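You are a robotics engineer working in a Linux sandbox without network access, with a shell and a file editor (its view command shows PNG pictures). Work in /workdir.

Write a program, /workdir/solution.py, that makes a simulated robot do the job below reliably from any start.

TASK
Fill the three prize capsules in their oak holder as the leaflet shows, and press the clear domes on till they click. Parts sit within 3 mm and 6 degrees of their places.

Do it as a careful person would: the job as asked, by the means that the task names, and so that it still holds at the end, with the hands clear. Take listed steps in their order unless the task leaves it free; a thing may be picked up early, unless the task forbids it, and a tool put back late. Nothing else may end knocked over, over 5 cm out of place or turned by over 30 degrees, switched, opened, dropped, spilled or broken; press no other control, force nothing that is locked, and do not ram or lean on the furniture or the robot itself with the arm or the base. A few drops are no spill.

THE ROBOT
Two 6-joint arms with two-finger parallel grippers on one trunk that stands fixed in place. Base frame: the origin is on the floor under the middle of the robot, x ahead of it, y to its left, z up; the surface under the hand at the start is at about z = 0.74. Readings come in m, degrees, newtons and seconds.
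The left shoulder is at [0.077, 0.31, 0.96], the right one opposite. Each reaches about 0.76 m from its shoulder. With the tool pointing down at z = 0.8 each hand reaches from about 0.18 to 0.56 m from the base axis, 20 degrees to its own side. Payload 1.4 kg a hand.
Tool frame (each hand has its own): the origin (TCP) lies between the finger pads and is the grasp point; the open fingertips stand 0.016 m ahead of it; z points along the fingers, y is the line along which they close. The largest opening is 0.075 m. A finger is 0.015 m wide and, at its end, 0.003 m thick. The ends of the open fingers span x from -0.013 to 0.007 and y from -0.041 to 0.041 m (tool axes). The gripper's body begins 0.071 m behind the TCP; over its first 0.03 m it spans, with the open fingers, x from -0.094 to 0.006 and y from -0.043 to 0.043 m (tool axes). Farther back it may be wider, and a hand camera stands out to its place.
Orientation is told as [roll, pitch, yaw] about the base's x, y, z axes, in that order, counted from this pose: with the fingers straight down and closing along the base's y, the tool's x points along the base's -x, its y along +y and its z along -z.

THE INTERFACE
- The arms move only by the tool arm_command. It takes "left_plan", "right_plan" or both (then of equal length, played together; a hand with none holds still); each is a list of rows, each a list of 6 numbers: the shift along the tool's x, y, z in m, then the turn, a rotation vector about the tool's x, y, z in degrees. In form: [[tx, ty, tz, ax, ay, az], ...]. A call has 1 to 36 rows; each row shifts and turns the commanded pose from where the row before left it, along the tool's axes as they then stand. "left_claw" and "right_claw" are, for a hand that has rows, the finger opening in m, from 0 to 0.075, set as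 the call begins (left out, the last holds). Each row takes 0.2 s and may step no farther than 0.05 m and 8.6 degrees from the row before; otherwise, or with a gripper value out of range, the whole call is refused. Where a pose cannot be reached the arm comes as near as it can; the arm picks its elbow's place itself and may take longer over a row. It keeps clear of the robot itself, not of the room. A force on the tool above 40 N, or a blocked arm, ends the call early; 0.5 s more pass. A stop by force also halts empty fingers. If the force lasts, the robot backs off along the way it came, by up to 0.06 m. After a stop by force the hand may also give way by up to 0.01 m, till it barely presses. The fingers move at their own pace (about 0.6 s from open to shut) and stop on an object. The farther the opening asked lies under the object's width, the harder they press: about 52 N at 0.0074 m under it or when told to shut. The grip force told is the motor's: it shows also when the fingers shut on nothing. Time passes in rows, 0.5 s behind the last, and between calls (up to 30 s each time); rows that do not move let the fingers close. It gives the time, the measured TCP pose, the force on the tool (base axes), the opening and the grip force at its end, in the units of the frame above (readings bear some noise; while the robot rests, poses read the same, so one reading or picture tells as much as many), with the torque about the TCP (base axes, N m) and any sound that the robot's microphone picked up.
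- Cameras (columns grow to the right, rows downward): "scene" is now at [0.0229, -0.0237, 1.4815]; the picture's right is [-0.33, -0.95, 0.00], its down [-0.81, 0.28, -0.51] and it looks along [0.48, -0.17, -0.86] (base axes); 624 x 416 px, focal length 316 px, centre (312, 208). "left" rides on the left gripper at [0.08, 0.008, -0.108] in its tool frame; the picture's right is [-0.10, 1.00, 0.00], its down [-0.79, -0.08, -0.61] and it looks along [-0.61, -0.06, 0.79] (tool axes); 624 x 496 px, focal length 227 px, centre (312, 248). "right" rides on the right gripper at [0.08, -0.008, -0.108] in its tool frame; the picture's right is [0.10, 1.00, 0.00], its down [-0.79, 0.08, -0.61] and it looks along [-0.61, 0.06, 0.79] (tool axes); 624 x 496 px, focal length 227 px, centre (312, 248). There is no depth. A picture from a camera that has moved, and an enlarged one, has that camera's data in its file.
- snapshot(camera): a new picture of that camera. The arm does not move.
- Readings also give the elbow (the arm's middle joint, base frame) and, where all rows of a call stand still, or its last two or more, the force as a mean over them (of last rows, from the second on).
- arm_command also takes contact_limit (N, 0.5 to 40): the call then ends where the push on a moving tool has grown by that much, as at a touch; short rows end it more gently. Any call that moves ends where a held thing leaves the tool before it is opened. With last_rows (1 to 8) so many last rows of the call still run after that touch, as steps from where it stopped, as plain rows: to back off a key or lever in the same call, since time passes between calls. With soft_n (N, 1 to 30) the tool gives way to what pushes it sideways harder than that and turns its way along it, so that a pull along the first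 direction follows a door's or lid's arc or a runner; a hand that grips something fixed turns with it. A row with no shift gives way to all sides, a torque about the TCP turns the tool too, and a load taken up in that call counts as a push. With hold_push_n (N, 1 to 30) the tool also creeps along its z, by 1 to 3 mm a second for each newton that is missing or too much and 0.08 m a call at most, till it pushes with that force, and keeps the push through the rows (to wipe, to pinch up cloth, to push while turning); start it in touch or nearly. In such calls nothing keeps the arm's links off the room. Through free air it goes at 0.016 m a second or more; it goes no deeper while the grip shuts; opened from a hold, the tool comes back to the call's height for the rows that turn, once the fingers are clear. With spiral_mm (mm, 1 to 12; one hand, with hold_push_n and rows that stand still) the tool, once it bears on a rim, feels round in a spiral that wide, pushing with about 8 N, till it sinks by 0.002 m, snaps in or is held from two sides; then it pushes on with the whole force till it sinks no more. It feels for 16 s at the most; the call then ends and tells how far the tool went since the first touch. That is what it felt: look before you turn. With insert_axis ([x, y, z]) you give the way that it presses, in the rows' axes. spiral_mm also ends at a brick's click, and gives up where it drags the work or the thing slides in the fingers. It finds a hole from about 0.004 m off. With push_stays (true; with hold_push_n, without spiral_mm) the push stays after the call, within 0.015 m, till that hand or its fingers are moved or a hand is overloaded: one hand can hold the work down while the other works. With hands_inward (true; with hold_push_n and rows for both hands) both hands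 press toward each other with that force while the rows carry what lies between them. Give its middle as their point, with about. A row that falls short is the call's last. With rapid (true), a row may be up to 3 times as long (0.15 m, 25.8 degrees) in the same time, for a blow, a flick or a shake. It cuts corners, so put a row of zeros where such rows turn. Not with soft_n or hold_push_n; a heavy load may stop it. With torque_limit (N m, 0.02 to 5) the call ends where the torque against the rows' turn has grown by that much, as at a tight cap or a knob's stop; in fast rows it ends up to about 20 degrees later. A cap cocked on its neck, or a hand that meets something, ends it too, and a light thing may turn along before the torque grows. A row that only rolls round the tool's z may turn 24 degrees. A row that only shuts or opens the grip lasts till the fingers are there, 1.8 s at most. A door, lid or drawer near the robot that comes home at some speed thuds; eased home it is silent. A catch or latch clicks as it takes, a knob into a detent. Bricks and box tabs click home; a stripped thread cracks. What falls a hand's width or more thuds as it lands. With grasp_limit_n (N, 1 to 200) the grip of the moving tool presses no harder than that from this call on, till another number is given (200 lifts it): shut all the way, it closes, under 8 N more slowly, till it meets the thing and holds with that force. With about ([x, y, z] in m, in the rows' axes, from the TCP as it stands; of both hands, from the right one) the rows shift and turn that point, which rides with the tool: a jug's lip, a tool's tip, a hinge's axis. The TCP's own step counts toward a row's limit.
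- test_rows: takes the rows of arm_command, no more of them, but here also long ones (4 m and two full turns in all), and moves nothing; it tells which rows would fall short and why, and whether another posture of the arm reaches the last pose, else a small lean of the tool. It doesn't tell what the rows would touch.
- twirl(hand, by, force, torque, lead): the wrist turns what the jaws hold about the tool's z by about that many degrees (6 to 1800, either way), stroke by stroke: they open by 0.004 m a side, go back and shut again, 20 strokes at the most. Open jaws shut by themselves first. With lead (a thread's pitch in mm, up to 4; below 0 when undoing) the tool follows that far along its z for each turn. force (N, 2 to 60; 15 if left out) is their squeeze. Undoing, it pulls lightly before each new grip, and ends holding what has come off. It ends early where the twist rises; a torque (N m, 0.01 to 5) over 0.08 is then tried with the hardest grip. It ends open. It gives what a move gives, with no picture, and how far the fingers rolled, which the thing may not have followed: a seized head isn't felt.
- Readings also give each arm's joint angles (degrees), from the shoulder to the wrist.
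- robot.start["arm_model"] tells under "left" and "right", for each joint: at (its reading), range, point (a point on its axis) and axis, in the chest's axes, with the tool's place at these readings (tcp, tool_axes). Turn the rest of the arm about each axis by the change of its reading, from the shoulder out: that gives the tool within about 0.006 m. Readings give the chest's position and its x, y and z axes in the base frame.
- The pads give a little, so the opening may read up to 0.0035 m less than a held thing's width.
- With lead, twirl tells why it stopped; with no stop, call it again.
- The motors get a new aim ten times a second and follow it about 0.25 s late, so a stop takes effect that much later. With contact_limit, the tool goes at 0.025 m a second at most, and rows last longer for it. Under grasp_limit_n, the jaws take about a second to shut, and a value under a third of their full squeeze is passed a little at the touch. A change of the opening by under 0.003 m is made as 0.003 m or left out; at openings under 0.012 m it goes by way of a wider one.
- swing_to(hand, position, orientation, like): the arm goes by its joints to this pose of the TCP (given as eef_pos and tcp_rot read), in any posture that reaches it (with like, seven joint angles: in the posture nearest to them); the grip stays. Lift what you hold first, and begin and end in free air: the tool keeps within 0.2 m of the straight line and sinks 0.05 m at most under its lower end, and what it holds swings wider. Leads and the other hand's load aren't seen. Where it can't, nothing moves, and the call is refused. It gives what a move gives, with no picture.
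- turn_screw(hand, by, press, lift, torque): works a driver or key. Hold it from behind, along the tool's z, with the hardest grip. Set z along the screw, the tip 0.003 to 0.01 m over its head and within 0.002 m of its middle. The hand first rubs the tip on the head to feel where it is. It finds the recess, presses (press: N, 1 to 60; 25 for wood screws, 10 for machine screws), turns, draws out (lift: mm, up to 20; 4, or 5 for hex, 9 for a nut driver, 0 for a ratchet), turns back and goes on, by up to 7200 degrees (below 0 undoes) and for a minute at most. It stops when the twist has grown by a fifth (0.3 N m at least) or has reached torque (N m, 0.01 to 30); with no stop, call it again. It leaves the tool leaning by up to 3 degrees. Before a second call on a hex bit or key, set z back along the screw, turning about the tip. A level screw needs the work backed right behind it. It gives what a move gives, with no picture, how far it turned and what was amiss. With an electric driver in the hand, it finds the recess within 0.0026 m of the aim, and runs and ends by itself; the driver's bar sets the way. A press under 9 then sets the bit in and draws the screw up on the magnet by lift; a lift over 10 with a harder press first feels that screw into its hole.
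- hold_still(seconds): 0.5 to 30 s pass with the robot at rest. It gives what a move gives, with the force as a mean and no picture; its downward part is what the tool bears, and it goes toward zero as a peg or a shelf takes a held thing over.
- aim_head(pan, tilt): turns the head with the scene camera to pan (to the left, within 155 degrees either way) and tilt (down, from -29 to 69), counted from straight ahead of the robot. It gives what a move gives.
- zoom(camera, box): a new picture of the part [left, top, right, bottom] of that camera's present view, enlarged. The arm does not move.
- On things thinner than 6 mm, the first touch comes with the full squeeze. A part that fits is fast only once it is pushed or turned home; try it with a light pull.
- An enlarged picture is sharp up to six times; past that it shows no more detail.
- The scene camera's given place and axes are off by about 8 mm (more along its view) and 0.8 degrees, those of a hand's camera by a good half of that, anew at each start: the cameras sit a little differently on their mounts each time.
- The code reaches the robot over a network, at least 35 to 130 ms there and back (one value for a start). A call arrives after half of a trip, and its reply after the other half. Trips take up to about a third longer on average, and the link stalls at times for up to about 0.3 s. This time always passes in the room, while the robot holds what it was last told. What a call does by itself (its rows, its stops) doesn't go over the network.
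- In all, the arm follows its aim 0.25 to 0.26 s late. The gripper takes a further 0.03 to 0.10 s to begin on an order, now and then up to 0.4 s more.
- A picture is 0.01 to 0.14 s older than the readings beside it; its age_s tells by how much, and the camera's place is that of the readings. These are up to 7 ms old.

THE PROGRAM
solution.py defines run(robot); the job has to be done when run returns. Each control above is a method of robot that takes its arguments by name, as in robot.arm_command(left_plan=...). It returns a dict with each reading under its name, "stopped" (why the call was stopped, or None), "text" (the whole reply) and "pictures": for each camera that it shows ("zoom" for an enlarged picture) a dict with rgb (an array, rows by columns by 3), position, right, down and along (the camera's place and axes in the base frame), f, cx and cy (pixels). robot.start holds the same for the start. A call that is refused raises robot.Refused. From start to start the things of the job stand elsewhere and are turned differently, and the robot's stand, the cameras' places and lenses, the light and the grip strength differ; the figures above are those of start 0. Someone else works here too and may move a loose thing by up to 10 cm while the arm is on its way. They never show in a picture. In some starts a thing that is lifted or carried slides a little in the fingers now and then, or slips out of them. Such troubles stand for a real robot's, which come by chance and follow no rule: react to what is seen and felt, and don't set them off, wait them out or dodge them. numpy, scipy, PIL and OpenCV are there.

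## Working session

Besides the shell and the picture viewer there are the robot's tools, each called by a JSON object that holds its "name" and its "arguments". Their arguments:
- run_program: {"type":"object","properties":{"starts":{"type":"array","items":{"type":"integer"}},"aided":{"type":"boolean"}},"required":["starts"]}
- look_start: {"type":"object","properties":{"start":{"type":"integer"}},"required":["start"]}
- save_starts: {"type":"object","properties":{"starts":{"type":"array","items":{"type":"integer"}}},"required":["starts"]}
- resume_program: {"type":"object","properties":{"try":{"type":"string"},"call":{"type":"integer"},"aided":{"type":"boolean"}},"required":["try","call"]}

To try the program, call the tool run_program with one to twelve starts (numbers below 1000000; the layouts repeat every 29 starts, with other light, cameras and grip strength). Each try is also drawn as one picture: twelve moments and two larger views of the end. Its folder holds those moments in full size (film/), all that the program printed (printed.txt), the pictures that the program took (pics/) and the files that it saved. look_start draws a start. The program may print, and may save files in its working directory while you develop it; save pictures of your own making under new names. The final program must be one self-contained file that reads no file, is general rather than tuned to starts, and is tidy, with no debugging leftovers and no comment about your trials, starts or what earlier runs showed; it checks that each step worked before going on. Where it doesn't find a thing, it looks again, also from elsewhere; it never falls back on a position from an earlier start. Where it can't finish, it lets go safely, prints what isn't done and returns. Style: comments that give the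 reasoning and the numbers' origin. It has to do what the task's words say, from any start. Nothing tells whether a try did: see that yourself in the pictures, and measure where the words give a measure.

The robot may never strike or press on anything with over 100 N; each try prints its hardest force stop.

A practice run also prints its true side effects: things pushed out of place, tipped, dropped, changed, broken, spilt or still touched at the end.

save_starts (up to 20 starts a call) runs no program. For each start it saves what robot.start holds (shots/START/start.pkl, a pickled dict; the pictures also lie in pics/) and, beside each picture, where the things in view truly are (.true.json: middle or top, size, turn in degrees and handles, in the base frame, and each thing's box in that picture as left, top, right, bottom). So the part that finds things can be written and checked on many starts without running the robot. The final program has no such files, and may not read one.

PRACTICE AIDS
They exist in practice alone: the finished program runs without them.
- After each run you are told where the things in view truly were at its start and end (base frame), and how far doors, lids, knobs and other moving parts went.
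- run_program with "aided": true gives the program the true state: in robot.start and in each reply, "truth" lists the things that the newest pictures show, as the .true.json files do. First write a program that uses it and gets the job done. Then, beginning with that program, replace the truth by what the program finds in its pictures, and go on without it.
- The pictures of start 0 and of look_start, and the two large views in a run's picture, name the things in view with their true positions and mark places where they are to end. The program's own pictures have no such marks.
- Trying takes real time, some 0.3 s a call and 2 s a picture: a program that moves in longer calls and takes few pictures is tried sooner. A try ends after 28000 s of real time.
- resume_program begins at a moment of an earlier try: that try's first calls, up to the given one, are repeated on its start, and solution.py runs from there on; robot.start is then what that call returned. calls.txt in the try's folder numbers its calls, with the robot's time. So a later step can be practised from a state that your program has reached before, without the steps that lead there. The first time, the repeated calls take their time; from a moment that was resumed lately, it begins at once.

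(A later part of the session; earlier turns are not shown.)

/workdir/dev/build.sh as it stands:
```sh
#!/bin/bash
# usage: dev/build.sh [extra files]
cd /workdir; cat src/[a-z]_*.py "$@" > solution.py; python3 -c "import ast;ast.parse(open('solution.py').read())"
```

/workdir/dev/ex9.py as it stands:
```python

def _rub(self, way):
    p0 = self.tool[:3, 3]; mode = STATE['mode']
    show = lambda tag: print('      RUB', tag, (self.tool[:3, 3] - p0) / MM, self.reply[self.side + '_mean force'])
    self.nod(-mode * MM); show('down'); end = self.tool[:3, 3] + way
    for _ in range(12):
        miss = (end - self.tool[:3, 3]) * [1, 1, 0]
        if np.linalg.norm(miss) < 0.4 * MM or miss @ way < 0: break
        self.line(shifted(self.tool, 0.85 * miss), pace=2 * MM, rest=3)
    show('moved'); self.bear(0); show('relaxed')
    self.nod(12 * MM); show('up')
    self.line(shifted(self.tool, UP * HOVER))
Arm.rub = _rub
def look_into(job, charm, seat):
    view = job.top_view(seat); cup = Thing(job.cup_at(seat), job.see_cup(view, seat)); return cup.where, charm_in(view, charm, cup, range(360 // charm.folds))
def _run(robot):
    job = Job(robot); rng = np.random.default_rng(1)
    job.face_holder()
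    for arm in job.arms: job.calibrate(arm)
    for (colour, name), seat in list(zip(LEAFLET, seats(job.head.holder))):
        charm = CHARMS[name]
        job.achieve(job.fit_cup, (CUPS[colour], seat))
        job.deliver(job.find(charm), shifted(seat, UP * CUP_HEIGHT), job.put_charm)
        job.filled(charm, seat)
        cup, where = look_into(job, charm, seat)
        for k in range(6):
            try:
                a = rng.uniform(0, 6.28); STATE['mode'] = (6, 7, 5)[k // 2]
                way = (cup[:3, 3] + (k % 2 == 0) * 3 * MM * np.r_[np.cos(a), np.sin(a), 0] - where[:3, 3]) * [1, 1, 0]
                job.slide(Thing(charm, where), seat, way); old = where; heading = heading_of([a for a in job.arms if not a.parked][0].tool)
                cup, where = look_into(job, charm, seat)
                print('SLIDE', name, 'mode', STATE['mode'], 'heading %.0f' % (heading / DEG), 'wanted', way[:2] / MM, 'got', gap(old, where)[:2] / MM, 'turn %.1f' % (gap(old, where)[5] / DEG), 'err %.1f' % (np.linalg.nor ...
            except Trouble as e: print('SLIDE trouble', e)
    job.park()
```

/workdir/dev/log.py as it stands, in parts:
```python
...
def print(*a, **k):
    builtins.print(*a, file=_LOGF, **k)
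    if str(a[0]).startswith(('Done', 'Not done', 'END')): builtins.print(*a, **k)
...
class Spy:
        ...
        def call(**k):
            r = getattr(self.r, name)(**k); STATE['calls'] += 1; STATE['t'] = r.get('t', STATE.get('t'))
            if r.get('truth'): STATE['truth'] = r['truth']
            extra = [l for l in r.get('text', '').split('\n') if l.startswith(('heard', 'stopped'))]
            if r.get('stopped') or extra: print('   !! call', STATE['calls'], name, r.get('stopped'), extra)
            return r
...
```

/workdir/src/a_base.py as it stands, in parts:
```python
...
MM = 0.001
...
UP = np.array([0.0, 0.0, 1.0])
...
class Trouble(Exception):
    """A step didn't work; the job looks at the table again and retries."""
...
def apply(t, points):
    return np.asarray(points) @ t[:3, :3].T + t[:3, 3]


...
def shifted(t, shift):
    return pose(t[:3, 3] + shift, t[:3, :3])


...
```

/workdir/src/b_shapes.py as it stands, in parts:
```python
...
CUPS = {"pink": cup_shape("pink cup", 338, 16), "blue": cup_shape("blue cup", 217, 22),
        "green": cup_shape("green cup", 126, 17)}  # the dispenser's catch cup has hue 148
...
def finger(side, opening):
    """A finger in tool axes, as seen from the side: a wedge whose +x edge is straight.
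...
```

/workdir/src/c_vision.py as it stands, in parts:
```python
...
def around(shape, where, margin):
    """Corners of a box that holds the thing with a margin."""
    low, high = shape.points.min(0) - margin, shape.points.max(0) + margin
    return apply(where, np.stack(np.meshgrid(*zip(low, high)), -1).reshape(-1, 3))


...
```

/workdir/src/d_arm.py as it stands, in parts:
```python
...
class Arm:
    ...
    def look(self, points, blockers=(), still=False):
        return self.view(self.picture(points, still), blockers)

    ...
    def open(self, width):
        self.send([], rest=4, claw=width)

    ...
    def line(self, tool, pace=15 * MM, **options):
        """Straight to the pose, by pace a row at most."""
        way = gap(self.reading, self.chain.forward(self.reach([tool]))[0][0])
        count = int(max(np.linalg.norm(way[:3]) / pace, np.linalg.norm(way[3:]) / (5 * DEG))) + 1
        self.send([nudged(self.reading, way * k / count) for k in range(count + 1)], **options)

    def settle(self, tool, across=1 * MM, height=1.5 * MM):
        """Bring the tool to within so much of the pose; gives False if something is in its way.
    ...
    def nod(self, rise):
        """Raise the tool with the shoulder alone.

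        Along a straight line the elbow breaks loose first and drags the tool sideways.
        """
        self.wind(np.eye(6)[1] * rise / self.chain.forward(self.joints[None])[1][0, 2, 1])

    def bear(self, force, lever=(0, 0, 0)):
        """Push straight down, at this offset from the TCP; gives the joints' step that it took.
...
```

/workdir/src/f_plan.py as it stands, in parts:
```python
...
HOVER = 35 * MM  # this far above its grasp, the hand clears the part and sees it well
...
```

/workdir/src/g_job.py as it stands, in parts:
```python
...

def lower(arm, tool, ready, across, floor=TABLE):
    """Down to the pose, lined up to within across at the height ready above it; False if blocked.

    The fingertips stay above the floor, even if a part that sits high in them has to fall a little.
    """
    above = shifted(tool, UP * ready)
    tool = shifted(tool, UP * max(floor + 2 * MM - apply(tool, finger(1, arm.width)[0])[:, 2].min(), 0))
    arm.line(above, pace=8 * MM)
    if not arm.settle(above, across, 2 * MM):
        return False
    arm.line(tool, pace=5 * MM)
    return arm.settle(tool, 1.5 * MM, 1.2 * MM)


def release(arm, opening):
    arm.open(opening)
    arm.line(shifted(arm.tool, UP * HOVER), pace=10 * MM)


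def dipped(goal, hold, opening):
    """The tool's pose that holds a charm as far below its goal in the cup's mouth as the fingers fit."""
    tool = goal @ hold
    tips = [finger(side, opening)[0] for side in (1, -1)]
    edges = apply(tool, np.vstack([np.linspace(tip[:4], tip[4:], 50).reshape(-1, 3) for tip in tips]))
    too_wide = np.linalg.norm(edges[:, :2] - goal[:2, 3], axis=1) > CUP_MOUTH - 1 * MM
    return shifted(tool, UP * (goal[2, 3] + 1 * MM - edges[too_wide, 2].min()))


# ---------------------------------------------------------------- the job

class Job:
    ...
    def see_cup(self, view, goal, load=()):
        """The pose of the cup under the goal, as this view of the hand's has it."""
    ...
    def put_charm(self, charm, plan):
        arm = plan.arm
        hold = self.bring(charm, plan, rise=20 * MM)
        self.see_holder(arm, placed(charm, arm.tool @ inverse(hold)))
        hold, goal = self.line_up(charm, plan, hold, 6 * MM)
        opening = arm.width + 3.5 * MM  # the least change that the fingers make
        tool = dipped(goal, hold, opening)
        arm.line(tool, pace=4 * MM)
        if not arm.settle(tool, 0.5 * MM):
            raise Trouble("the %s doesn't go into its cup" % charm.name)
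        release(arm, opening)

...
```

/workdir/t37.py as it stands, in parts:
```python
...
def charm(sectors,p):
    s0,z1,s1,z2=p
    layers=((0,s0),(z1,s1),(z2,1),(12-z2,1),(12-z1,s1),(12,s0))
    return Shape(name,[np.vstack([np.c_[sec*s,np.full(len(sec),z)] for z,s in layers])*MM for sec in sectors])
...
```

View /workdir/tmp/m.png

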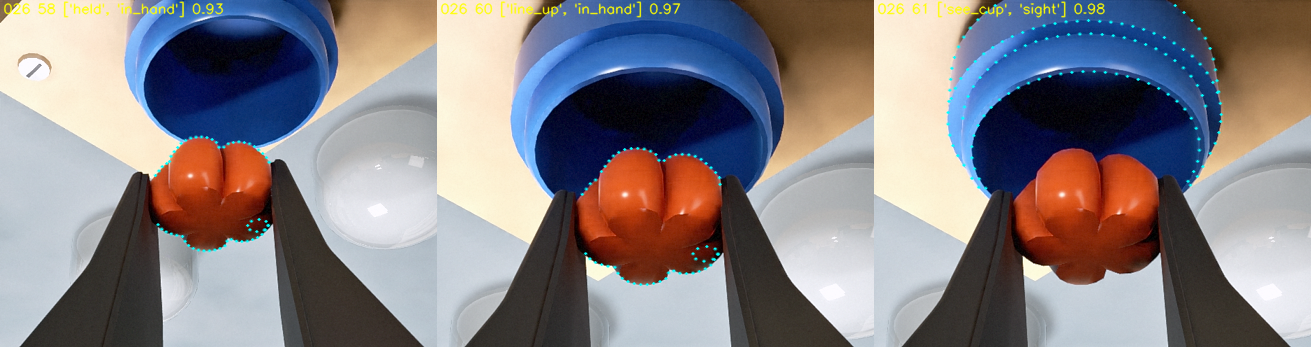

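```bash
cd /workdir && for i in 0 1 2 3 4 5; do echo == $i; grep -E "charm_in|^slide|^turn_cup|^carry (star|heart|flower)" runs/026_start$i/log.txt | sed -E 's/ +/ /g; s/\(call.*//; s/cup \[.*\] y.*//; s/TRUTH \[[^]]*\]/T/' | cut -c1-110; done
```

```text
== 0
carry star at [461.2 -51.7 740. ] put_charm left cost 1.4 lean 24 goal [512.3 40.2] yaw -8 
 [43] charm_in hand: rel 
turn_cup 8.0 
 [47] charm_in hand: rel 
 [49] charm_in head: rel 
carry heart at [392.4 85.7 740. ] put_charm left cost 2.5 lean 24 goal [512.5 -34.8] yaw 63 
 [58] charm_in hand: rel 
slide [0.6 2.7] 
 [62] charm_in hand: rel 
slide [2.1 3.3] 
 [66] charm_in hand: rel 
slide [1. 2.3] 
 [70] charm_in hand: rel 
slide [1.2 2.1] 
 [74] charm_in hand: rel 
turn_cup -63.0 
 [78] charm_in hand: rel 
 [80] charm_in head: rel 
carry flower at [526.7 225.8 740. ] put_charm left cost 1.5 lean 32 goal [ 512.6 -109.8] yaw 4 
 [89] charm_in hand: rel 
turn_cup -4.0 
 [93] charm_in hand: rel 
 [95] charm_in head: rel 
== 1
carry star at [598.5 276.9 740. ] put_charm left cost 2.9 lean 28 goal [467.5 139.5] yaw 34 
 [44] charm_in hand: rel 
turn_cup -34.0 
 [48] charm_in hand: rel 
 [50] charm_in head: rel 
carry heart at [ 394. -140.8 740. ] put_charm left cost 1.7 lean 24 goal [467.9 64.5] yaw -10 
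 [59] charm_in hand: rel 
turn_cup 9.0 
 [63] charm_in hand: rel 
 [65] charm_in head: rel 
carry flower at [480.3 355.3 740. ] put_charm left cost 0.6 lean 20 goal [468.3 -10.5] yaw 5 
 [74] charm_in hand: rel 
turn_cup -4.0 
 [78] charm_in hand: rel 
 [80] charm_in head: rel 
== 2
carry star at [537.6 77.5 740. ] put_charm left cost 0.6 lean 20 goal [455.2 135.6] yaw 1 
 [42] charm_in hand: rel 
 [44] charm_in head: rel 
carry heart at [369.6 136.9 740. ] put_charm left cost 1.5 lean 20 goal [455.3 60.6] yaw -1 
 [53] charm_in hand: rel 
 [55] charm_in head: rel 
carry flower at [ 379.6 -121.2 740. ] put_charm left cost 0.3 lean 20 goal [455.4 -14.4] yaw -2 
 [66] charm_in hand: rel 
slide [-6. 1.6] 
 [74] charm_in hand: rel 
slide [-6. 2.6] 
== 3
carry star at [519.3 -36.5 740. ] put_charm left cost 2.3 lean 24 goal [449.9 138.4] yaw 33 
 [43] charm_in hand: rel 
turn_cup -35.0 
 [47] charm_in hand: rel 
 [49] charm_in head: rel 
carry heart at [344.7 -1.2 740. ] put_charm left cost 1.7 lean 20 goal [448.9 63.4] yaw -1 
 [58] charm_in hand: rel 
 [60] charm_in head: rel 
carry flower at [329.9 84.7 740. ] put_charm left cost 2.0 lean 20 goal [447.9 -11.6] yaw 9 
 [69] charm_in hand: rel 
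turn_cup -6.0 
 [73] charm_in hand: rel 
 [75] charm_in head: rel 
== 4
carry star at [510.3 71.5 740. ] put_charm left cost 39.3 lean 8 goal [460.4 96.5] yaw -37 
 [44] charm_in hand: rel 
slide [1.3 1.1] 
 [48] charm_in hand: rel 
slide [-0. 2.4] 
 [52] charm_in hand: rel 
turn_cup 38.0 
 [56] charm_in hand: rel 
slide [1.2 1.8] 
 [60] charm_in hand: rel 
 [62] charm_in head: rel 
carry heart at [518.1 134.4 740. ] put_charm left cost 0.8 lean 20 goal [460.3 21.5] yaw 5 
 [71] charm_in hand: rel 
turn_cup -4.0 
 [75] charm_in hand: rel 
 [77] charm_in head: rel 
carry flower at [486.7 264.7 740. ] put_charm left cost 0.3 lean 20 goal [460.2 -53.5] yaw 5 
 [86] charm_in hand: rel 
 [88] charm_in head: rel 
== 5
carry star at [670.9 90.5 740. ] put_charm left cost 4.9 lean 40 goal [495.7 136.8] yaw 3 
 [42] charm_in hand: rel 
turn_cup -5.0 
 [46] charm_in hand: rel 
 [48] charm_in head: rel 
carry heart at [418.7 101.4 740. ] put_charm left cost 0.2 lean 20 goal [495.3 61.8] yaw 1 
 [57] charm_in hand: rel 
 [59] charm_in head: rel 
carry flower at [ 636.2 -138.8 740. ] put_charm right cost 3.3 lean 36 goal [495. -13.2] yaw 9 
 [68] charm_in hand: rel 
slide [2.7 1.4] 
 [72] charm_in hand: rel 
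slide [2.1 1.1] 
 [76] charm_in hand: rel 
turn_cup -10.0 
 [80] charm_in hand: rel 
 [82] charm_in head: rel 
```

```bash
cd /workdir && cat > dev/c.sh <<'E'
#!/bin/bash
for r in "$@"; do echo == $r; grep -E "charm_in|^slide|^turn_cup|^carry (star|heart|flower)|Trying|RUB" /workdir/runs/$r/log.txt | sed -E 's/ +/ /g; s/\(call.*//; s/ cup \[0[^]]*\] y.*//; s/TRUTH \[[^]]*\]/T/; s/charm_in //; s/rel cup//' | cut -c1-110; done
E
chmod +x dev/c.sh; dev/c.sh 026_start0 026_start4 026_start5 | grep -v head; sed -n '/^slide/,+5p' runs/026_start0/log.txt | grep -E "slide|settle" | cut -c1-150
```

```text
== 026_start0
carry star at [461.2 -51.7 740. ] put_charm left cost 1.4 lean 24 goal [512.3 40.2] yaw -8 
 [43] hand:  [-0.6 -0.3] yaw -8.0 T yaw -8 tilt 0
turn_cup 8.0 
 [47] hand:  [-1.3 -1.1] yaw -2.0 T yaw -1 tilt 0
carry heart at [392.4 85.7 740. ] put_charm left cost 2.5 lean 24 goal [512.5 -34.8] yaw 63 
 [58] hand:  [-0.6 -2.7] yaw 63.0 T yaw 64 tilt 0 cup [0.511, -0.031, 0.765] 
slide [0.6 2.7] 
 [62] hand:  [-2.1 -3.3] yaw 63.0 T yaw 64 tilt 0
slide [2.1 3.3] 
 [66] hand:  [-1. -2.3] yaw 63.0 T yaw 64 tilt 0
slide [1. 2.3] 
 [70] hand:  [-1.2 -2.1] yaw 63.0 T yaw 64 tilt 0
slide [1.2 2.1] 
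 [74] hand:  [ 0.2 -1.4] yaw 63.0 T yaw 64 tilt 0
turn_cup -63.0 
 [78] hand:  [-1. -1.2] yaw 1.0 T yaw 1 tilt 0
carry flower at [526.7 225.8 740. ] put_charm left cost 1.5 lean 32 goal [ 512.6 -109.8] yaw 4 
 [89] hand:  [-0.4 -0.5] yaw 4.0 T yaw 4 tilt 0 cup [0.509, -0.106, 0.765] 
turn_cup -4.0 
 [93] hand:  [-0.4 -0.4] yaw 0.0 T yaw 0 tilt 0
== 026_start4
carry star at [510.3 71.5 740. ] put_charm left cost 39.3 lean 8 goal [460.4 96.5] yaw -37 
 [44] hand:  [-1.3 -1.1] yaw -37.0 T yaw -37 tilt 0
slide [1.3 1.1] 
 [48] hand:  [ 0. -2.4] yaw -37.0 T yaw -37 tilt 0
slide [-0. 2.4] 
 [52] hand:  [-1.6 -0.3] yaw -38.0 T yaw -37 tilt 0
turn_cup 38.0 
 [56] hand:  [-1.2 -1.8] yaw 2.0 T yaw 2 tilt 0
slide [1.2 1.8] 
 [60] hand:  [-0.5 -1.2] yaw 2.0 T yaw 2 tilt 0
carry heart at [518.1 134.4 740. ] put_charm left cost 0.8 lean 20 goal [460.3 21.5] yaw 5 
 [71] hand:  [-0.1 -1.3] yaw 4.0 T yaw 5 tilt 0
turn_cup -4.0 
 [75] hand:  [-0.1 -1.4] yaw 2.0 T yaw 1 tilt 0
carry flower at [486.7 264.7 740. ] put_charm left cost 0.3 lean 20 goal [460.2 -53.5] yaw 5 
 [86] hand:  [-0.4 0.3] yaw 3.0 T yaw 4 tilt 0 cup [0.459, -0.055, 0.765] 
== 026_start5
carry star at [670.9 90.5 740. ] put_charm left cost 4.9 lean 40 goal [495.7 136.8] yaw 3 
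 [42] hand:  [-1.4 0.7] yaw 5.0 T yaw 4 tilt 0
turn_cup -5.0 
 [46] hand:  [-0.9 1. ] yaw 0.0 T yaw 0 tilt 0
carry heart at [418.7 101.4 740. ] put_charm left cost 0.2 lean 20 goal [495.3 61.8] yaw 1 
 [57] hand:  [-0.3 -0.6] yaw 0.0 T yaw 1 tilt 0
carry flower at [ 636.2 -138.8 740. ] put_charm right cost 3.3 lean 36 goal [495. -13.2] yaw 9 
 [68] hand:  [-2.7 -1.4] yaw 9.0 T yaw 9 tilt 0 cup [0.509, -0.005, 0.765] 
slide [2.7 1.4] 
 [72] hand:  [-2.1 -1.1] yaw 10.0 T yaw 9 tilt 0 cup [0.509, -0.005, 0.765] 
slide [2.1 1.1] 
 [76] hand:  [-1. -0.2] yaw 10.0 T yaw 10 tilt 0 cup [0.509, -0.005, 0.765] 
turn_cup -10.0 
 [80] hand:  [-1.2 -0.2] yaw 0.0 T yaw 0 tilt 0
slide [0.6 2.7]  (call 229, t 433, cpu 75)
   [59] slide/see_cup/sight green cup sup 0.88 vis 0.96 off [ 0.5  1.1  0.4  0.1  0.5 -0. ] at [513.  -33.7 751.4] yaw 0.1
   settle -> True n 2 miss [-0.  -0.7 -1.2  0.   0.  -0.2] F [-1.0, -0.8, -0.5]
   settle -> True n 2 miss [ 0.   0.2  1.3  0.   0.  -0.1] F [2.3, 0.2, 0.2]
slide [2.1 3.3]  (call 249, t 468, cpu 77)
   [63] slide/see_cup/sight green cup sup 0.87 vis 0.95 off [ 0.   1.3  0.5  0.2  0.3 -0. ] at [512.5 -33.5 751.5] yaw 0.1
   settle -> True n 2 miss [ 0.1  0.3  1.2  0.1 -0.1 -0.1] F [1.5, 0.2, -0.2]
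   settle -> True n 1 miss [-0.2 -0.6  0.2 -0.1  0.1  0.1] F [0.8, 0.2, 0.7]
slide [1.  2.3]  (call 267, t 501, cpu 80)
   [67] slide/see_cup/sight green cup sup 0.88 vis 0.94 off [-0.3  1.8  0.4  0.2  0.3 -0. ] at [512.2 -32.9 751.4] yaw 0.1
   settle -> True n 2 miss [ 0.3  0.1  0.8  0.1 -0.1 -0.3] F [-1.6, -0.5, -0.1]
   settle -> True n 1 miss [ 0.3  0.8  1.2  0.1 -0.3  0.1] F [0.2, -0.6, 0.8]
slide [1.2 2.1]  (call 286, t 535, cpu 83)
   [71] slide/see_cup/sight green cup sup 0.87 vis 0.95 off [ 0.5  2.   0.3  0.1  0.3 -0. ] at [513.  -32.8 751.3] yaw 0.1
   settle -> True n 1 miss [-0.1 -0.3 -1.1 -0.   0.4 -0.1] F [-0.1, -0.6, -0.2]
   settle -> True n 1 miss [-0.4  0.1  1.  -0.   0.  -0.2] F [-0.6, -0.2, 0.0]
```

```bash
cd /workdir && python3 - <<'E'
p='src/g_job.py'; s=open(p).read()
a=s.index("def dipped"); b=s.index("# ---------------------------------------------------------------- the job")
s=s[:a].rstrip()+"\n\n\n"+s[b:]
s=s.replace('''        opening = arm.width + 3.5 * MM  # the least change that the fingers make
        tool = dipped(goal, hold, opening)
        arm.line(tool, pace=4 * MM)
        if not arm.settle(tool, 0.5 * MM):
            raise Trouble("the %s doesn't go into its cup" % charm.name)
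        release(arm, opening)''','''        # The fingertips stay just above the rim: opened in the mouth, they would wedge and lift the cup.
        tool = goal @ hold
        tool = shifted(tool, UP * (goal[2, 3] + 1.5 * MM - lowest_tip(tool)))
        arm.line(tool, pace=4 * MM)
        if not arm.settle(tool, 0.5 * MM, 1.2 * MM):
            raise Trouble("the %s doesn't get over its cup" % charm.name)
        release(arm, arm.width + 4 * MM)''')
s=s.replace('''def lower(arm''','''def lowest_tip(tool):
    return apply(tool, finger(1, 0)[0])[:, 2].min()


def lower(arm''').replace("apply(tool, finger(1, arm.width)[0])[:, 2].min(), 0))","lowest_tip(tool), 0))")
open(p,'w').write(s)
p='dev/ex9.py'; s=open(p).read()
a=s.index("def _rub"); b=s.index("Arm.rub")
s=s[:a]+'''def _rub(self, way):
    p0 = self.tool[:3, 3]; mode = STATE['mode']; job, seat = STATE['job'], STATE['seat']
    def true():
        r = self.reply; c = job.see_cup(self.look(around(CUPS["pink"], seat, 6 * MM), still=True), seat); return self.tool[:3, 3] - c[:3, 3]
    t0 = true()
    show = lambda tag: print('      RUB', tag, (self.tool[:3, 3] - p0) / MM, 'seen', (true() - t0) / MM, self.reply.get(self.side + '_mean force'))
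    self.nod(-5 * MM); show('down')
    for _ in range(5):
        if self.reply[self.side + '_mean force'][2] > mode - 0.7: break
        self.bear(mode); show('bear')
    end = self.tool[:3, 3] + way
    for _ in range(12):
        miss = (end - self.tool[:3, 3]) * [1, 1, 0]
        if np.linalg.norm(miss) < 0.4 * MM or miss @ way < 0: break
        self.line(shifted(self.tool, 0.85 * miss), pace=2 * MM, rest=3)
    show('moved'); self.bear(mode / 2); show('relaxed'); self.bear(0); show('relaxed')
    self.nod(10 * MM); show('up')
    self.line(shifted(self.tool, UP * HOVER))
'''+s[b:]
s=s.replace("STATE['mode'] = (6, 7, 5)[k // 2]","STATE['mode'] = (2, 3, 4)[k // 2]; STATE['job'], STATE['seat'] = job, seat")
open(p,'w').write(s)
E
dev/build.sh dev/log.py dev/ex9.py
```

```text
(no output)
```

{"name": "run_program", "arguments": {"starts": [0], "aided": true}}

```text
start 0: the program ran to its end; ended at 1244 s after 793 calls; force stops 0; side effects: none; picture: runs/027_start0/film.png
truly, at the start (base frame, m): capsule cup middle [0.637, 0.135, 0.754], turned -1.0 degrees; puffy star charm middle [0.46, -0.048, 0.746], turned -119.0 degrees; capsule cup middle [0.448, 0.219, 0.754], turned 127.0 degrees; puffy heart charm middle [0.39, 0.09, 0.746], turned 45.0 degrees; capsule cup middle [0.554, 0.163, 0.754], turned -105.0 degrees; puffy flower charm middle [0.524, 0.231, 0.746], turned -58.0 degrees; capsule dome middle [0.516, -0.4, 0.754], turned -139.0 degrees; capsule dome middle [0.659, -0.34, 0.754], turned -102.0 degrees; capsule dome middle [0.326, -0.2, 0.754], turned -52.0 degrees; gumball bead middle [0.475, 0.445, 0.764], turned -90.0 degrees; gumball bead middle [0.475, 0.495, 0.764], turned -90.0 degrees; gumball bead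 middle [0.475, 0.395, 0.764], turned -90.0 degrees; bead rest middle [0.475, 0.445, 0.747], turned -90.0 degrees; dispenser tube middle [0.555, 0.345, 0.781], turned -90.0 degrees; dispenser lid middle [0.555, 0.42, 0.746], turned -90.0 degrees; catch cup middle [0.555, 0.495, 0.749], turned -90.0 degrees
truly, at the end (base frame, m): capsule cup middle [0.511, 0.044, 0.765], turned -17.0 degrees; puffy star charm middle [0.51, 0.047, 0.76], turned -94.0 degrees; capsule cup middle [0.511, -0.03, 0.765], turned 102.0 degrees; puffy heart charm middle [0.511, -0.032, 0.76], turned -22.0 degrees; capsule cup middle [0.511, -0.105, 0.765], turned -126.0 degrees; puffy flower charm middle [0.513, -0.102, 0.76], turned -85.0 degrees; capsule dome middle [0.516, -0.4, 0.754], turned -139.0 degrees; capsule dome middle [0.659, -0.34, 0.754], turned -102.0 degrees; capsule dome middle [0.326, -0.2, 0.754], turned -52.0 degrees; gumball bead middle [0.475, 0.495, 0.764], turned -90.0 degrees; gumball bead middle [0.475, 0.445, 0.764], turned -90.0 degrees; bead rest middle [0.475, 0.445, 0.747], turned -90.0 degrees; gumball bead middle [0.475, 0.395, 0.764], turned -90.0 degrees; catch cup middle [0.555, 0.495, 0.749], turned -90.0 degrees; dispenser lid middle [0.555, 0.42, 0.746], turned -90.0 degrees; dispenser tube middle [0.555, 0.345, 0.781], turned -90.0 degrees
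END calls 793 t 1243.6 cpu 159
```

```bash
cd /workdir && grep -E "RUB|SLIDE|Trying|!!" runs/027_start0/log.txt | sed -E 's/ +/ /g' | cut -c1-140
```

```text
 RUB down [ 0.5 -0.4 -2. ] seen [ 0.8 -0.5 -2. ] [-1.17, 0.73, 0.72]
 RUB bear [-0.2 0.1 -2.6] seen [ 0.4 -0. -2. ] [0.78, -0.65, 2.5]
 RUB moved [-3.5 0.9 -2.5] seen [-2.1 1.5 -2.1] [1.69, -0.83, 2.47]
 RUB relaxed [-2. 0.5 -2. ] seen [-1. 0.8 -2. ] [0.77, -0.54, 0.65]
 RUB relaxed [ 2.3 -2. 1.5] seen [ 3.1 -1.5 1.2] [-1.18, 0.36, -0.01]
 RUB up [ 4.9 -3.6 7.3] seen [ 4.7 -3. 6.7] [0.82, -0.49, -0.32]
SLIDE star mode 2 heading -30 wanted [-2.5 0.3] got [-1. 1.3] turn -1.0 err 1.8
 RUB down [-0.2 0.1 -2.3] seen [ 0.1 -0. -1.9] [-0.97, 0.81, 1.56]
 RUB moved [ 2.4 -1. -2.2] seen [ 2.4 -1.2 -1.8] [-0.85, 0.55, 0.94]
 RUB relaxed [ 2.4 -0.7 -2.3] seen [ 2.4 -1.1 -1.8] [0.41, -0.73, 1.38]
 RUB relaxed [ 2.5 -1.6 -1.6] seen [ 2.9 -1.5 -1.7] [-0.04, 0.06, 0.06]
 RUB up [ 2.7 -2. 0.1] seen [ 2.8 -1.9 -0.5] [0.21, -0.29, -0.45]
SLIDE star mode 2 heading -30 wanted [ 2. -0.6] got [ 2.6 -1.2] turn -0.0 err 0.9
 RUB down [-0.4 0. -1.1] seen [-0.1 0. -0.8] [-1.48, 0.82, 0.92]
 RUB bear [-1.2 -0.6 -2.2] seen [ 0. -0.1 -0.9] [-0.34, -0.06, 4.28]
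 RUB moved [ 0.2 2.5 -2.2] seen [ 0.5 0.8 -1. ] [0.15, -1.51, 4.03]
 RUB relaxed [ 0.5 1.8 -1.4] seen [ 0.5 1.1 -0.9] [0.34, -0.69, 2.61]
 RUB relaxed [ 3.7 -0.9 1.6] seen [ 3.8 -0.5 1. ] [-0.19, -0.09, -0.09]
 RUB up [ 8. -3.2 10.1] seen [ 8.3 -2.8 9.5] [0.63, -0.62, -0.44]
SLIDE star mode 3 heading -31 wanted [1.3 3. ] got [ 0.3 -0.1] turn -2.0 err 3.3
 RUB down [-0.7 0. -2.1] seen [-0.5 0.2 -2. ] [-0.69, 0.83, 1.17]
 RUB bear [-0.5 1. -2.7] seen [-0.5 0.2 -2. ] [-0.72, -0.12, 2.72]
 RUB moved [-1.8 1.4 -2.4] seen [-1.7 0.9 -2.1] [2.27, -1.26, 2.42]
 RUB relaxed [-0.3 1.1 -2.1] seen [-0.7 0.4 -2. ] [-0.27, 0.31, 0.35]
 RUB relaxed [-0.3 1.1 -2.1] seen [-0.5 0.5 -2. ] [-0.79, 0.22, 0.36]
 RUB up [-0.2 1. -0.4] seen [-0.6 0.8 -1.4] [0.33, 0.0, -0.55]
SLIDE star mode 3 heading -30 wanted [-1.5 0.4] got [0.5 0.3] turn 0.0 err 2.0
 RUB down [-0.5 0. -1.5] seen [-0.3 0.1 -0.8] [0.37, 0.02, 0.45]
 RUB bear [-0.8 0.2 -2.3] seen [-0.2 -0. -1. ] [-0.52, 0.42, 4.26]
 RUB moved [-3.6 3.3 -1.9] seen [-3.2 1.8 -0.9] [1.45, -0.9, 3.23]
 RUB relaxed [-3.1 3.6 -1.6] seen [-3.5 2. -0.9] [0.06, -0.31, 1.74]
 RUB relaxed [-2.2 2.1 -0.6] seen [-2.6 1.3 -0.5] [0.06, -0.17, -0.24]
 RUB up [-0.4 1.3 3.8] seen [-1.1 0.4 3.5] [-0.09, -0.05, -0.44]
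SLIDE star mode 4 heading -30 wanted [-2.9 2.9] got [-2.5 1.5] turn 0.0 err 1.4
 RUB down [-0.6 -0.3 -1.9] seen [-0.1 0. -1.8] [-0.84, 0.76, 1.79]
 RUB bear [-0.6 0.4 -2.3] seen [-0.1 -0. -1.8] [0.41, -0.58, 3.07]
 RUB bear [-0.7 0.1 -2.5] seen [-0. 0. -1.8] [-1.18, 0.79, 3.91]
 RUB moved [ 0.1 -1.2 -2.7] seen [ 1.1 -0.7 -1.9] [-1.18, 1.46, 4.3]
 RUB relaxed [ 0.6 0. -2.3] seen [ 1. -0.7 -1.7] [-0.86, 0.51, 3.35]
 RUB relaxed [ 0.3 0.4 -1.5] seen [ 0.3 0.1 -1.7] [0.58, -0.18, 1.16]
 RUB up [-0. 1.4 -0.7] seen [-0.2 0.8 -1.4] [0.31, 0.01, -0.59]
SLIDE star mode 4 heading -30 wanted [ 0.9 -1.4] got [-0.6 0.6] turn -0.0 err 2.5
 RUB down [-0.3 -0.3 -2.5] seen [-0.5 -0.6 -2.2] [-1.16, -1.0, 2.03]
 RUB moved [ 0.4 -4.7 -2.4] seen [-0.4 -3.7 -2.3] [0.68, 0.98, 1.72]
 RUB relaxed [ 0.6 -4.5 -2. ] seen [-0.4 -4. -2.2] [0.09, 0.13, 0.21]
 RUB relaxed [ 0.9 -4.5 -1. ] seen [ 0. -3.8 -1.5] [-0.83, -0.41, 0.2]
 RUB up [ 1.8 -4.1 2.9] seen [ 0.6 -3.6 2.1] [-0.09, -0.04, -0.22]
SLIDE heart mode 2 heading 30 wanted [ 0.5 -4.1] got [ 1. -2.7] turn 0.0 err 1.5
 RUB down [-0.5 -0.4 -1.3] seen [-0.3 -0.2 -1.1] [-1.39, -0.72, 1.47]
 RUB moved [-1.5 1.2 -1.3] seen [-0.4 -0.2 -1.1] [1.13, 0.49, 1.94]
 RUB relaxed [ 0.4 2.1 -0.3] seen [ 1.1 1. -0.6] [-0.15, -0.01, 0.13]
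 RUB relaxed [ 0.5 2.6 -0.2] seen [ 1.2 1.7 -0.5] [0.31, 0.12, 0.01]
 RUB up [1.4 3.8 3.8] seen [1.9 2.6 3.1] [0.82, 0.21, -0.73]
SLIDE heart mode 2 heading 30 wanted [-1.4 1.5] got [0.4 0.4] turn 0.0 err 2.1
 RUB down [ 0.3 -0.2 -0.7] seen [ 0.2 0.1 -0.1] [0.18, -0.21, 2.47]
 RUB moved [-4.8 0.1 -0.7] seen [-4. -0.4 -0.2] [1.42, 0.69, 1.74]
 RUB relaxed [-4. 1.2 -0. ] seen [-3.7 0.3 0.1] [-1.21, -0.59, -0.06]
 RUB relaxed [-5.1 1.3 -0.7] seen [-4.6 0.9 -0.1] [1.28, 0.73, 1.02]
 RUB up [-7.9 -0.6 0.5] seen [-8. -0.7 0.2] [0.58, 0.18, -0.52]
SLIDE heart mode 3 heading 30 wanted [-4.7 0.1] got [-4.9 -0.7] turn -2.0 err 0.9
 RUB down [ 0.1 0.1 -1.6] seen [ 0.3 0.4 -1.5] [-0.3, -0.28, 0.8]
 RUB bear [-0.1 -0. -2.4] seen [ 0.4 0.4 -1.7] [0.37, -0.03, 4.29]
 RUB moved [ 3.8 1.7 -2.1] seen [ 3.7 2.4 -1.6] [-1.71, -0.77, 3.73]
 RUB relaxed [ 2.9 2.3 -2.1] seen [ 3.7 2.4 -1.5] [0.22, -0.31, 2.42]
 RUB relaxed [ 3.7 2.2 -1.5] seen [ 3.4 2.6 -1.4] [-0.17, -0.32, 0.65]
 RUB up [ 3.4 1.7 -1. ] seen [ 2.7 2.3 -1.4] [1.09, 0.6, -0.04]
SLIDE heart mode 3 heading 30 wanted [3. 1.7] got [2.9 2.2] turn -0.0 err 0.6
 RUB down [-0.3 0.7 -1.5] seen [ 0.1 0.1 -1. ] [-0.33, -0.34, 0.68]
 RUB bear [-0.6 0.1 -2.4] seen [ 0.2 0.2 -1.1] [-0.34, -0.24, 3.6]
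 RUB moved [-0.6 -3.7 -2.2] seen [-0.8 -1.8 -1.2] [1.29, 1.33, 3.43]
 RUB relaxed [ 0.3 -2.9 -1.6] seen [-0.1 -1.6 -1.1] [0.19, 0.62, 2.22]
 RUB relaxed [ 2.9 -0.6 -0. ] seen [ 2.5 -0.1 0. ] [-0.5, -0.36, -0.27]
 RUB up [5. 1. 5.7] seen [4.6 1. 5.1] [0.53, 0.39, -0.62]
SLIDE heart mode 4 heading 31 wanted [ 0.2 -3.4] got [ 0.5 -1.1] turn -0.0 err 2.3
 RUB down [ 0.9 0.8 -2. ] seen [ 1.3 0.7 -1.5] [0.33, 0.12, 0.84]
 RUB bear [ 0.7 0.6 -2.6] seen [ 1.3 0.7 -1.6] [-0.94, -0.54, 3.48]
 RUB moved [ 0.5 1. -2.6] seen [ 1.4 0.7 -1.7] [-0.73, -1.05, 3.37]
 RUB relaxed [ 0.8 0.3 -2.5] seen [ 1.4 0.8 -1.6] [-0.32, -0.51, 2.79]
 RUB relaxed [ 1.5 -0.3 -2. ] seen [ 1.3 0.5 -1.6] [-0.1, 0.27, 1.88]
 RUB up [ 0.6 -1.8 -1.3] seen [ 0.2 -1.1 -1.4] [0.7, 0.67, -0.34]
SLIDE heart mode 4 heading 30 wanted [-0.3 0.8] got [-0.1 -1.2] turn -0.0 err 2.0
 RUB down [-0.8 -0.3 -1.6] seen [-0.5 -0.2 -1.1] [-0.27, -0.44, 1.01]
 RUB bear [-0.8 -0.8 -1.9] seen [-0.3 -0.1 -1.2] [-0.07, -0.22, 2.49]
 RUB moved [-1.6 1.9 -1.7] seen [-0.6 1.3 -1.1] [-0.49, -1.27, 2.93]
 RUB relaxed [-1.1 0.9 -1.4] seen [-1. 1.2 -1.1] [0.07, -0.1, 1.55]
 RUB relaxed [-0. 1. -0.9] seen [-0.2 1.5 -1. ] [0.36, -0.37, 0.45]
 RUB up [-0.6 1. 0.7] seen [-0.6 1.4 0.5] [0.5, -0.01, -0.46]
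SLIDE flower mode 2 heading 20 wanted [-0.6 2.9] got [0.1 1.8] turn -1.0 err 1.3
 RUB down [ 1.5 1.2 -0.6] seen [ 1.9 0.9 -0.2] [-0.54, -0.31, 1.34]
 RUB moved [ 2.7 0.4 -0.7] seen [ 2.4 1.1 -0.3] [-1.0, -0.09, 1.68]
 RUB relaxed [ 2.4 0.7 -0.6] seen [ 2.3 1. -0.2] [0.27, 0.16, 0.83]
 RUB relaxed [ 2.5 0.8 -0.4] seen [ 2.2 1. -0.2] [-0.59, -0.12, 0.49]
 RUB up [1.9 1. 0.9] seen [1.4 1.4 0.8] [0.16, 0.01, -0.8]
SLIDE flower mode 2 heading 20 wanted [ 0.7 -1.1] got [1.9 1.5] turn 1.0 err 2.9
 RUB down [-0.6 -0. -1.9] seen [-0.4 -0.3 -1.4] [-0.68, -0.35, 1.59]
 RUB bear [-0.8 -0.1 -2.3] seen [-0.4 -0.3 -1.5] [0.31, -0.25, 4.7]
 RUB moved [-3.5 -0.3 -2.2] seen [-2.1 -0.7 -1.5] [2.01, -0.06, 2.66]
 RUB relaxed [-1.9 -1.2 -1.7] seen [-2.1 -0.7 -1.4] [-0.46, -0.3, 0.76]
 RUB relaxed [-1.9 -1.3 -1.6] seen [-2. -0.6 -1.5] [0.88, 0.25, 0.89]
 RUB up [-2. -1.4 1.9] seen [-2.1 -1.3 1.5] [0.68, 0.24, -0.63]
SLIDE flower mode 3 heading 20 wanted [-2. 0.3] got [-1. -1.] turn 0.0 err 1.7
 RUB down [-0.2 0.3 -0.3] seen [ 0.2 0.2 -0. ] [-1.03, -0.54, 1.43]
 RUB bear [-0.9 -0.2 -0.9] seen [ 0. 0. -0.1] [-0.19, -0.06, 3.05]
 RUB moved [-0.7 -1.6 -0.9] seen [-0.2 -0.3 -0.2] [1.25, 0.98, 3.11]
 RUB relaxed [-0.3 -1. -0.4] seen [-0.2 -0.5 -0.1] [-0.02, 0.24, 1.44]
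 RUB relaxed [0.6 0.2 0.4] seen [0.7 0.1 0.4] [-0.28, 0.0, 0.06]
 RUB up [3.8 1.8 8.3] seen [3.9 1.5 8.1] [0.76, 0.42, -0.42]
SLIDE flower mode 3 heading 20 wanted [-0. -1.5] got [-0.3 -0.6] turn -1.0 err 1.0
 RUB down [-0.3 -0.7 -1.6] seen [-0.2 0. -1.6] [-1.15, -0.62, 1.82]
 RUB bear [-1. -0. -2.5] seen [-0.2 0.2 -1.7] [-0.24, -0.2, 4.64]
 RUB moved [ 2.9 2.3 -2.3] seen [ 3.3 1.7 -1.7] [-2.11, -1.37, 5.48]
 RUB relaxed [ 3.2 1. -2.1] seen [ 3.3 1.6 -1.6] [1.17, 0.5, 3.97]
SLIDE trouble the blue cup doesn't show in its hole
 RUB down [-0.5 0.4 -1.4] seen [-0.4 -0.2 -1. ] [-1.2, -0.47, 1.76]
 RUB bear [-0.8 -0.4 -2. ] seen [-0.5 -0.3 -1.1] [0.15, 0.26, 3.86]
 RUB moved [-0.6 -1.2 -2. ] seen [-0.3 -0.3 -1.1] [-0.53, 1.07, 4.14]
 RUB relaxed [-0.5 -0.2 -1.5] seen [-0.4 -0.6 -1. ] [-0.13, -0.12, 2.32]
 RUB relaxed [-0.4 -0.3 -1. ] seen [-0.7 -0.5 -1. ] [0.78, 0.32, 1.1]
 RUB up [-1.5 -1. 0.8] seen [-2. -1.2 0.3] [0.58, 0.36, -0.31]
SLIDE flower mode 4 heading 20 wanted [ 0.3 -1.1] got [3.4 1.1] turn 2.0 err 3.8
```

```bash
cd /workdir && cat t34.py; echo ----; cat t35.py; ls shots/4 shots/4/pics; grep -n -B3 -A16 "carry star" runs/026_start4/log.txt | cut -c1-170
```

```text
exec(open('dev/util.py').read())
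TC=pickle.load(open('tmp/scenetrue.pkl','rb'))
class R:
    Refused=KeyError
    def __init__(s,n): s.start=pickle.load(open(f'shots/{n}/start.pkl','rb'))
def room_of(n):
    L=pickle.load(open(f'runs/008_start{29+n}/log.pkl','rb')); H,C,G,T=TC[29+n]
    v=View(stitched(L['tiles']),C,G); return Room(v,H,things_in(v,H,[],[])),v
if __name__=='__main__':
  ims=[]
  for n in range(12):
    room,v=room_of(n); print(n,' '.join('%s(%d,%d)' % (t.shape.name.split()[0], *(t.where[:2, 3] / MM)) for t in room.things))
    if n in (0,4,5,10):
        g=np.stack(np.meshgrid(np.arange(.8,.2,-.002),np.arange(.6,-.6,-.002),indexing='ij'),-1)
        Hm=np.zeros(g.shape[:2]); 
        for z in (1,5,10,19,27,45,70,100,150): Hm+=room.clearance(np.dstack([g,np.full(g.shape[:2],TABLE+z*MM)]))<=0
        ims.append(cv2.applyColorMap(np.uint8(Hm*28),cv2.COLORMAP_TURBO)[...,::-1])
  sheet(ims,2)
----
__name__='x'
exec(open('t34.py').read())
room,v=room_of(0); rob=R(0); arms=[Arm(rob,s) for s in('left','right')]
H=room.holder; S=seats(H)
full=room.having([t for t in room.things if t.shape not in CUPS.values()]+[Thing(CUPS['pink'],s) for s in S])
star=[t for t in room.things if t.shape.name=='star'][0]; star=Thing(star.shape,upright([.4603,-.048,TABLE],-29*DEG)); print(H[:3,3])
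for rm in (room,full):
  for arm in arms:
    heads=np.arange(-101,100,18)*DEG
    tools=np.array([upright(star.where[:3,3],h)@grasp(star.shape,l) for l in LEANS for h in heads])
    c=hand_clearance(rm.without(star.where),tools,.0357).reshape(len(LEANS),-1)/MM
    e=arm.ease(tools).reshape(c.shape)/DEG
    print(arm.side,heads/DEG); print(np.c_[c.round(0),e.round(0)].astype(int)) if rm is full else None
    print(plan_with(arm,rm,star,shifted(S[0],UP*.003)).cost, plan_with(arm,rm,star,free_spot(arms,rm)).cost)
ways=np.arange(0,360,2)*DEG; w=width_across(star.shape,ways); print(ways[(w<=np.roll(w,1))&(w<np.roll(w,-1))]/DEG,w.min(),w.max())
shots/4:
pics
start.pkl

shots/4/pics:
000_left.json
000_left.png
000_left.true.json
000_right.json
000_right.png
000_right.true.json
000_scene.json
000_scene.png
000_scene.true.json
79-   [36] find/g/close_up star sup 0.88 vis 0.58 off [ -0.5  -0.6  -0.    0.    0.  -35.5] at [510.3  71.5 740. ] yaw 36.5
80-   loop [-7. -1.  0. 12. -7.]
81-   close_up -> yaw -107.5 TRUTH [0.51, 0.069, 0.746] yaw 253 tilt 0
82:carry star at [510.3  71.5 740. ] put_charm left cost 39.3 lean 8 goal [460.4  96.5] yaw -37  (call 151, t 276, cpu 61)
83-   [37] carry/reach_for/sight star sup 0.90 vis 0.60 off [-0.3 -0.2  0.5 -0.1 -0.1  0.3] at [510.1  71.4 740.5] yaw -107.2
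84-   settle -> True n 0 miss [-0.8  0.2  0.3  0.1  0.  -0.1] F [0.4, 0.0, -0.4]
85-   settle -> True n 4 miss [-1.7  0.5  0.7  0.2  0.5 -0.1] F [2.9, -1.1, 0.4]
86-   close -> width 20.8
87-   [38] bring/held/in_hand star sup 0.95 vis 0.74 off [ 0.5 -0.1 -1.9  0.6  0.9  0.1] at [ 0.5 -0.1 -1.9] yaw -89.9
88-   [39] carry/put_charm/see_holder holder sup 0.99 vis 0.40 off [ 0.5  1.8  0.5 -0.1  0.4  0.4] at [460.8  23.3 740.5] yaw 0.3
89-   settle -> True n 0 miss [-0.7  0.   0.2  0.2  0.4  0. ] F [0.7, 0.2, -0.4]
90-   [40] g/line_up/in_hand star sup 0.93 vis 0.75 off [ 0.1  0.  -0.   0.2 -0.7  0.1] at [ 0.1  0.  -0. ] yaw -89.8
91-   [41] line_up/see_cup/sight pink cup sup 0.97 vis 0.61 off [-1.4  0.2  0.2 -0.4  0.1 -0. ] at [459.   96.7 751.2] yaw -0.0
92-   line_up -> goal moved [-1.4  0.2  0.2]
93-   settle -> True n 1 miss [ 0.1 -0.3  1.  -0.1  0.4 -0.2] F [0.6, 0.9, 0.6]
94-   filled -> True
95-   [42] fit_charm/top_view/see_holder holder sup 1.00 vis 0.50 off [-0.5 -0.5 -0.1 -0.1  0.3 -0. ] at [459.8  21.  739.9] yaw -0.1
96-   [43] way_home/see_cup/sight pink cup sup 0.95 vis 0.92 off [-1.2  0.5  0.3  0.3  0.1 -0. ] at [459.1  97.  751.3] yaw -0.0
97-   loop [-5. -3. 13. 14. 80.]
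98-   [44] charm_in hand: rel cup [-1.3 -1.1] yaw -37.0 TRUTH [0.459, 0.093, 0.76] yaw -37 tilt 0 cup [0.459, 0.095, 0.765] y
```

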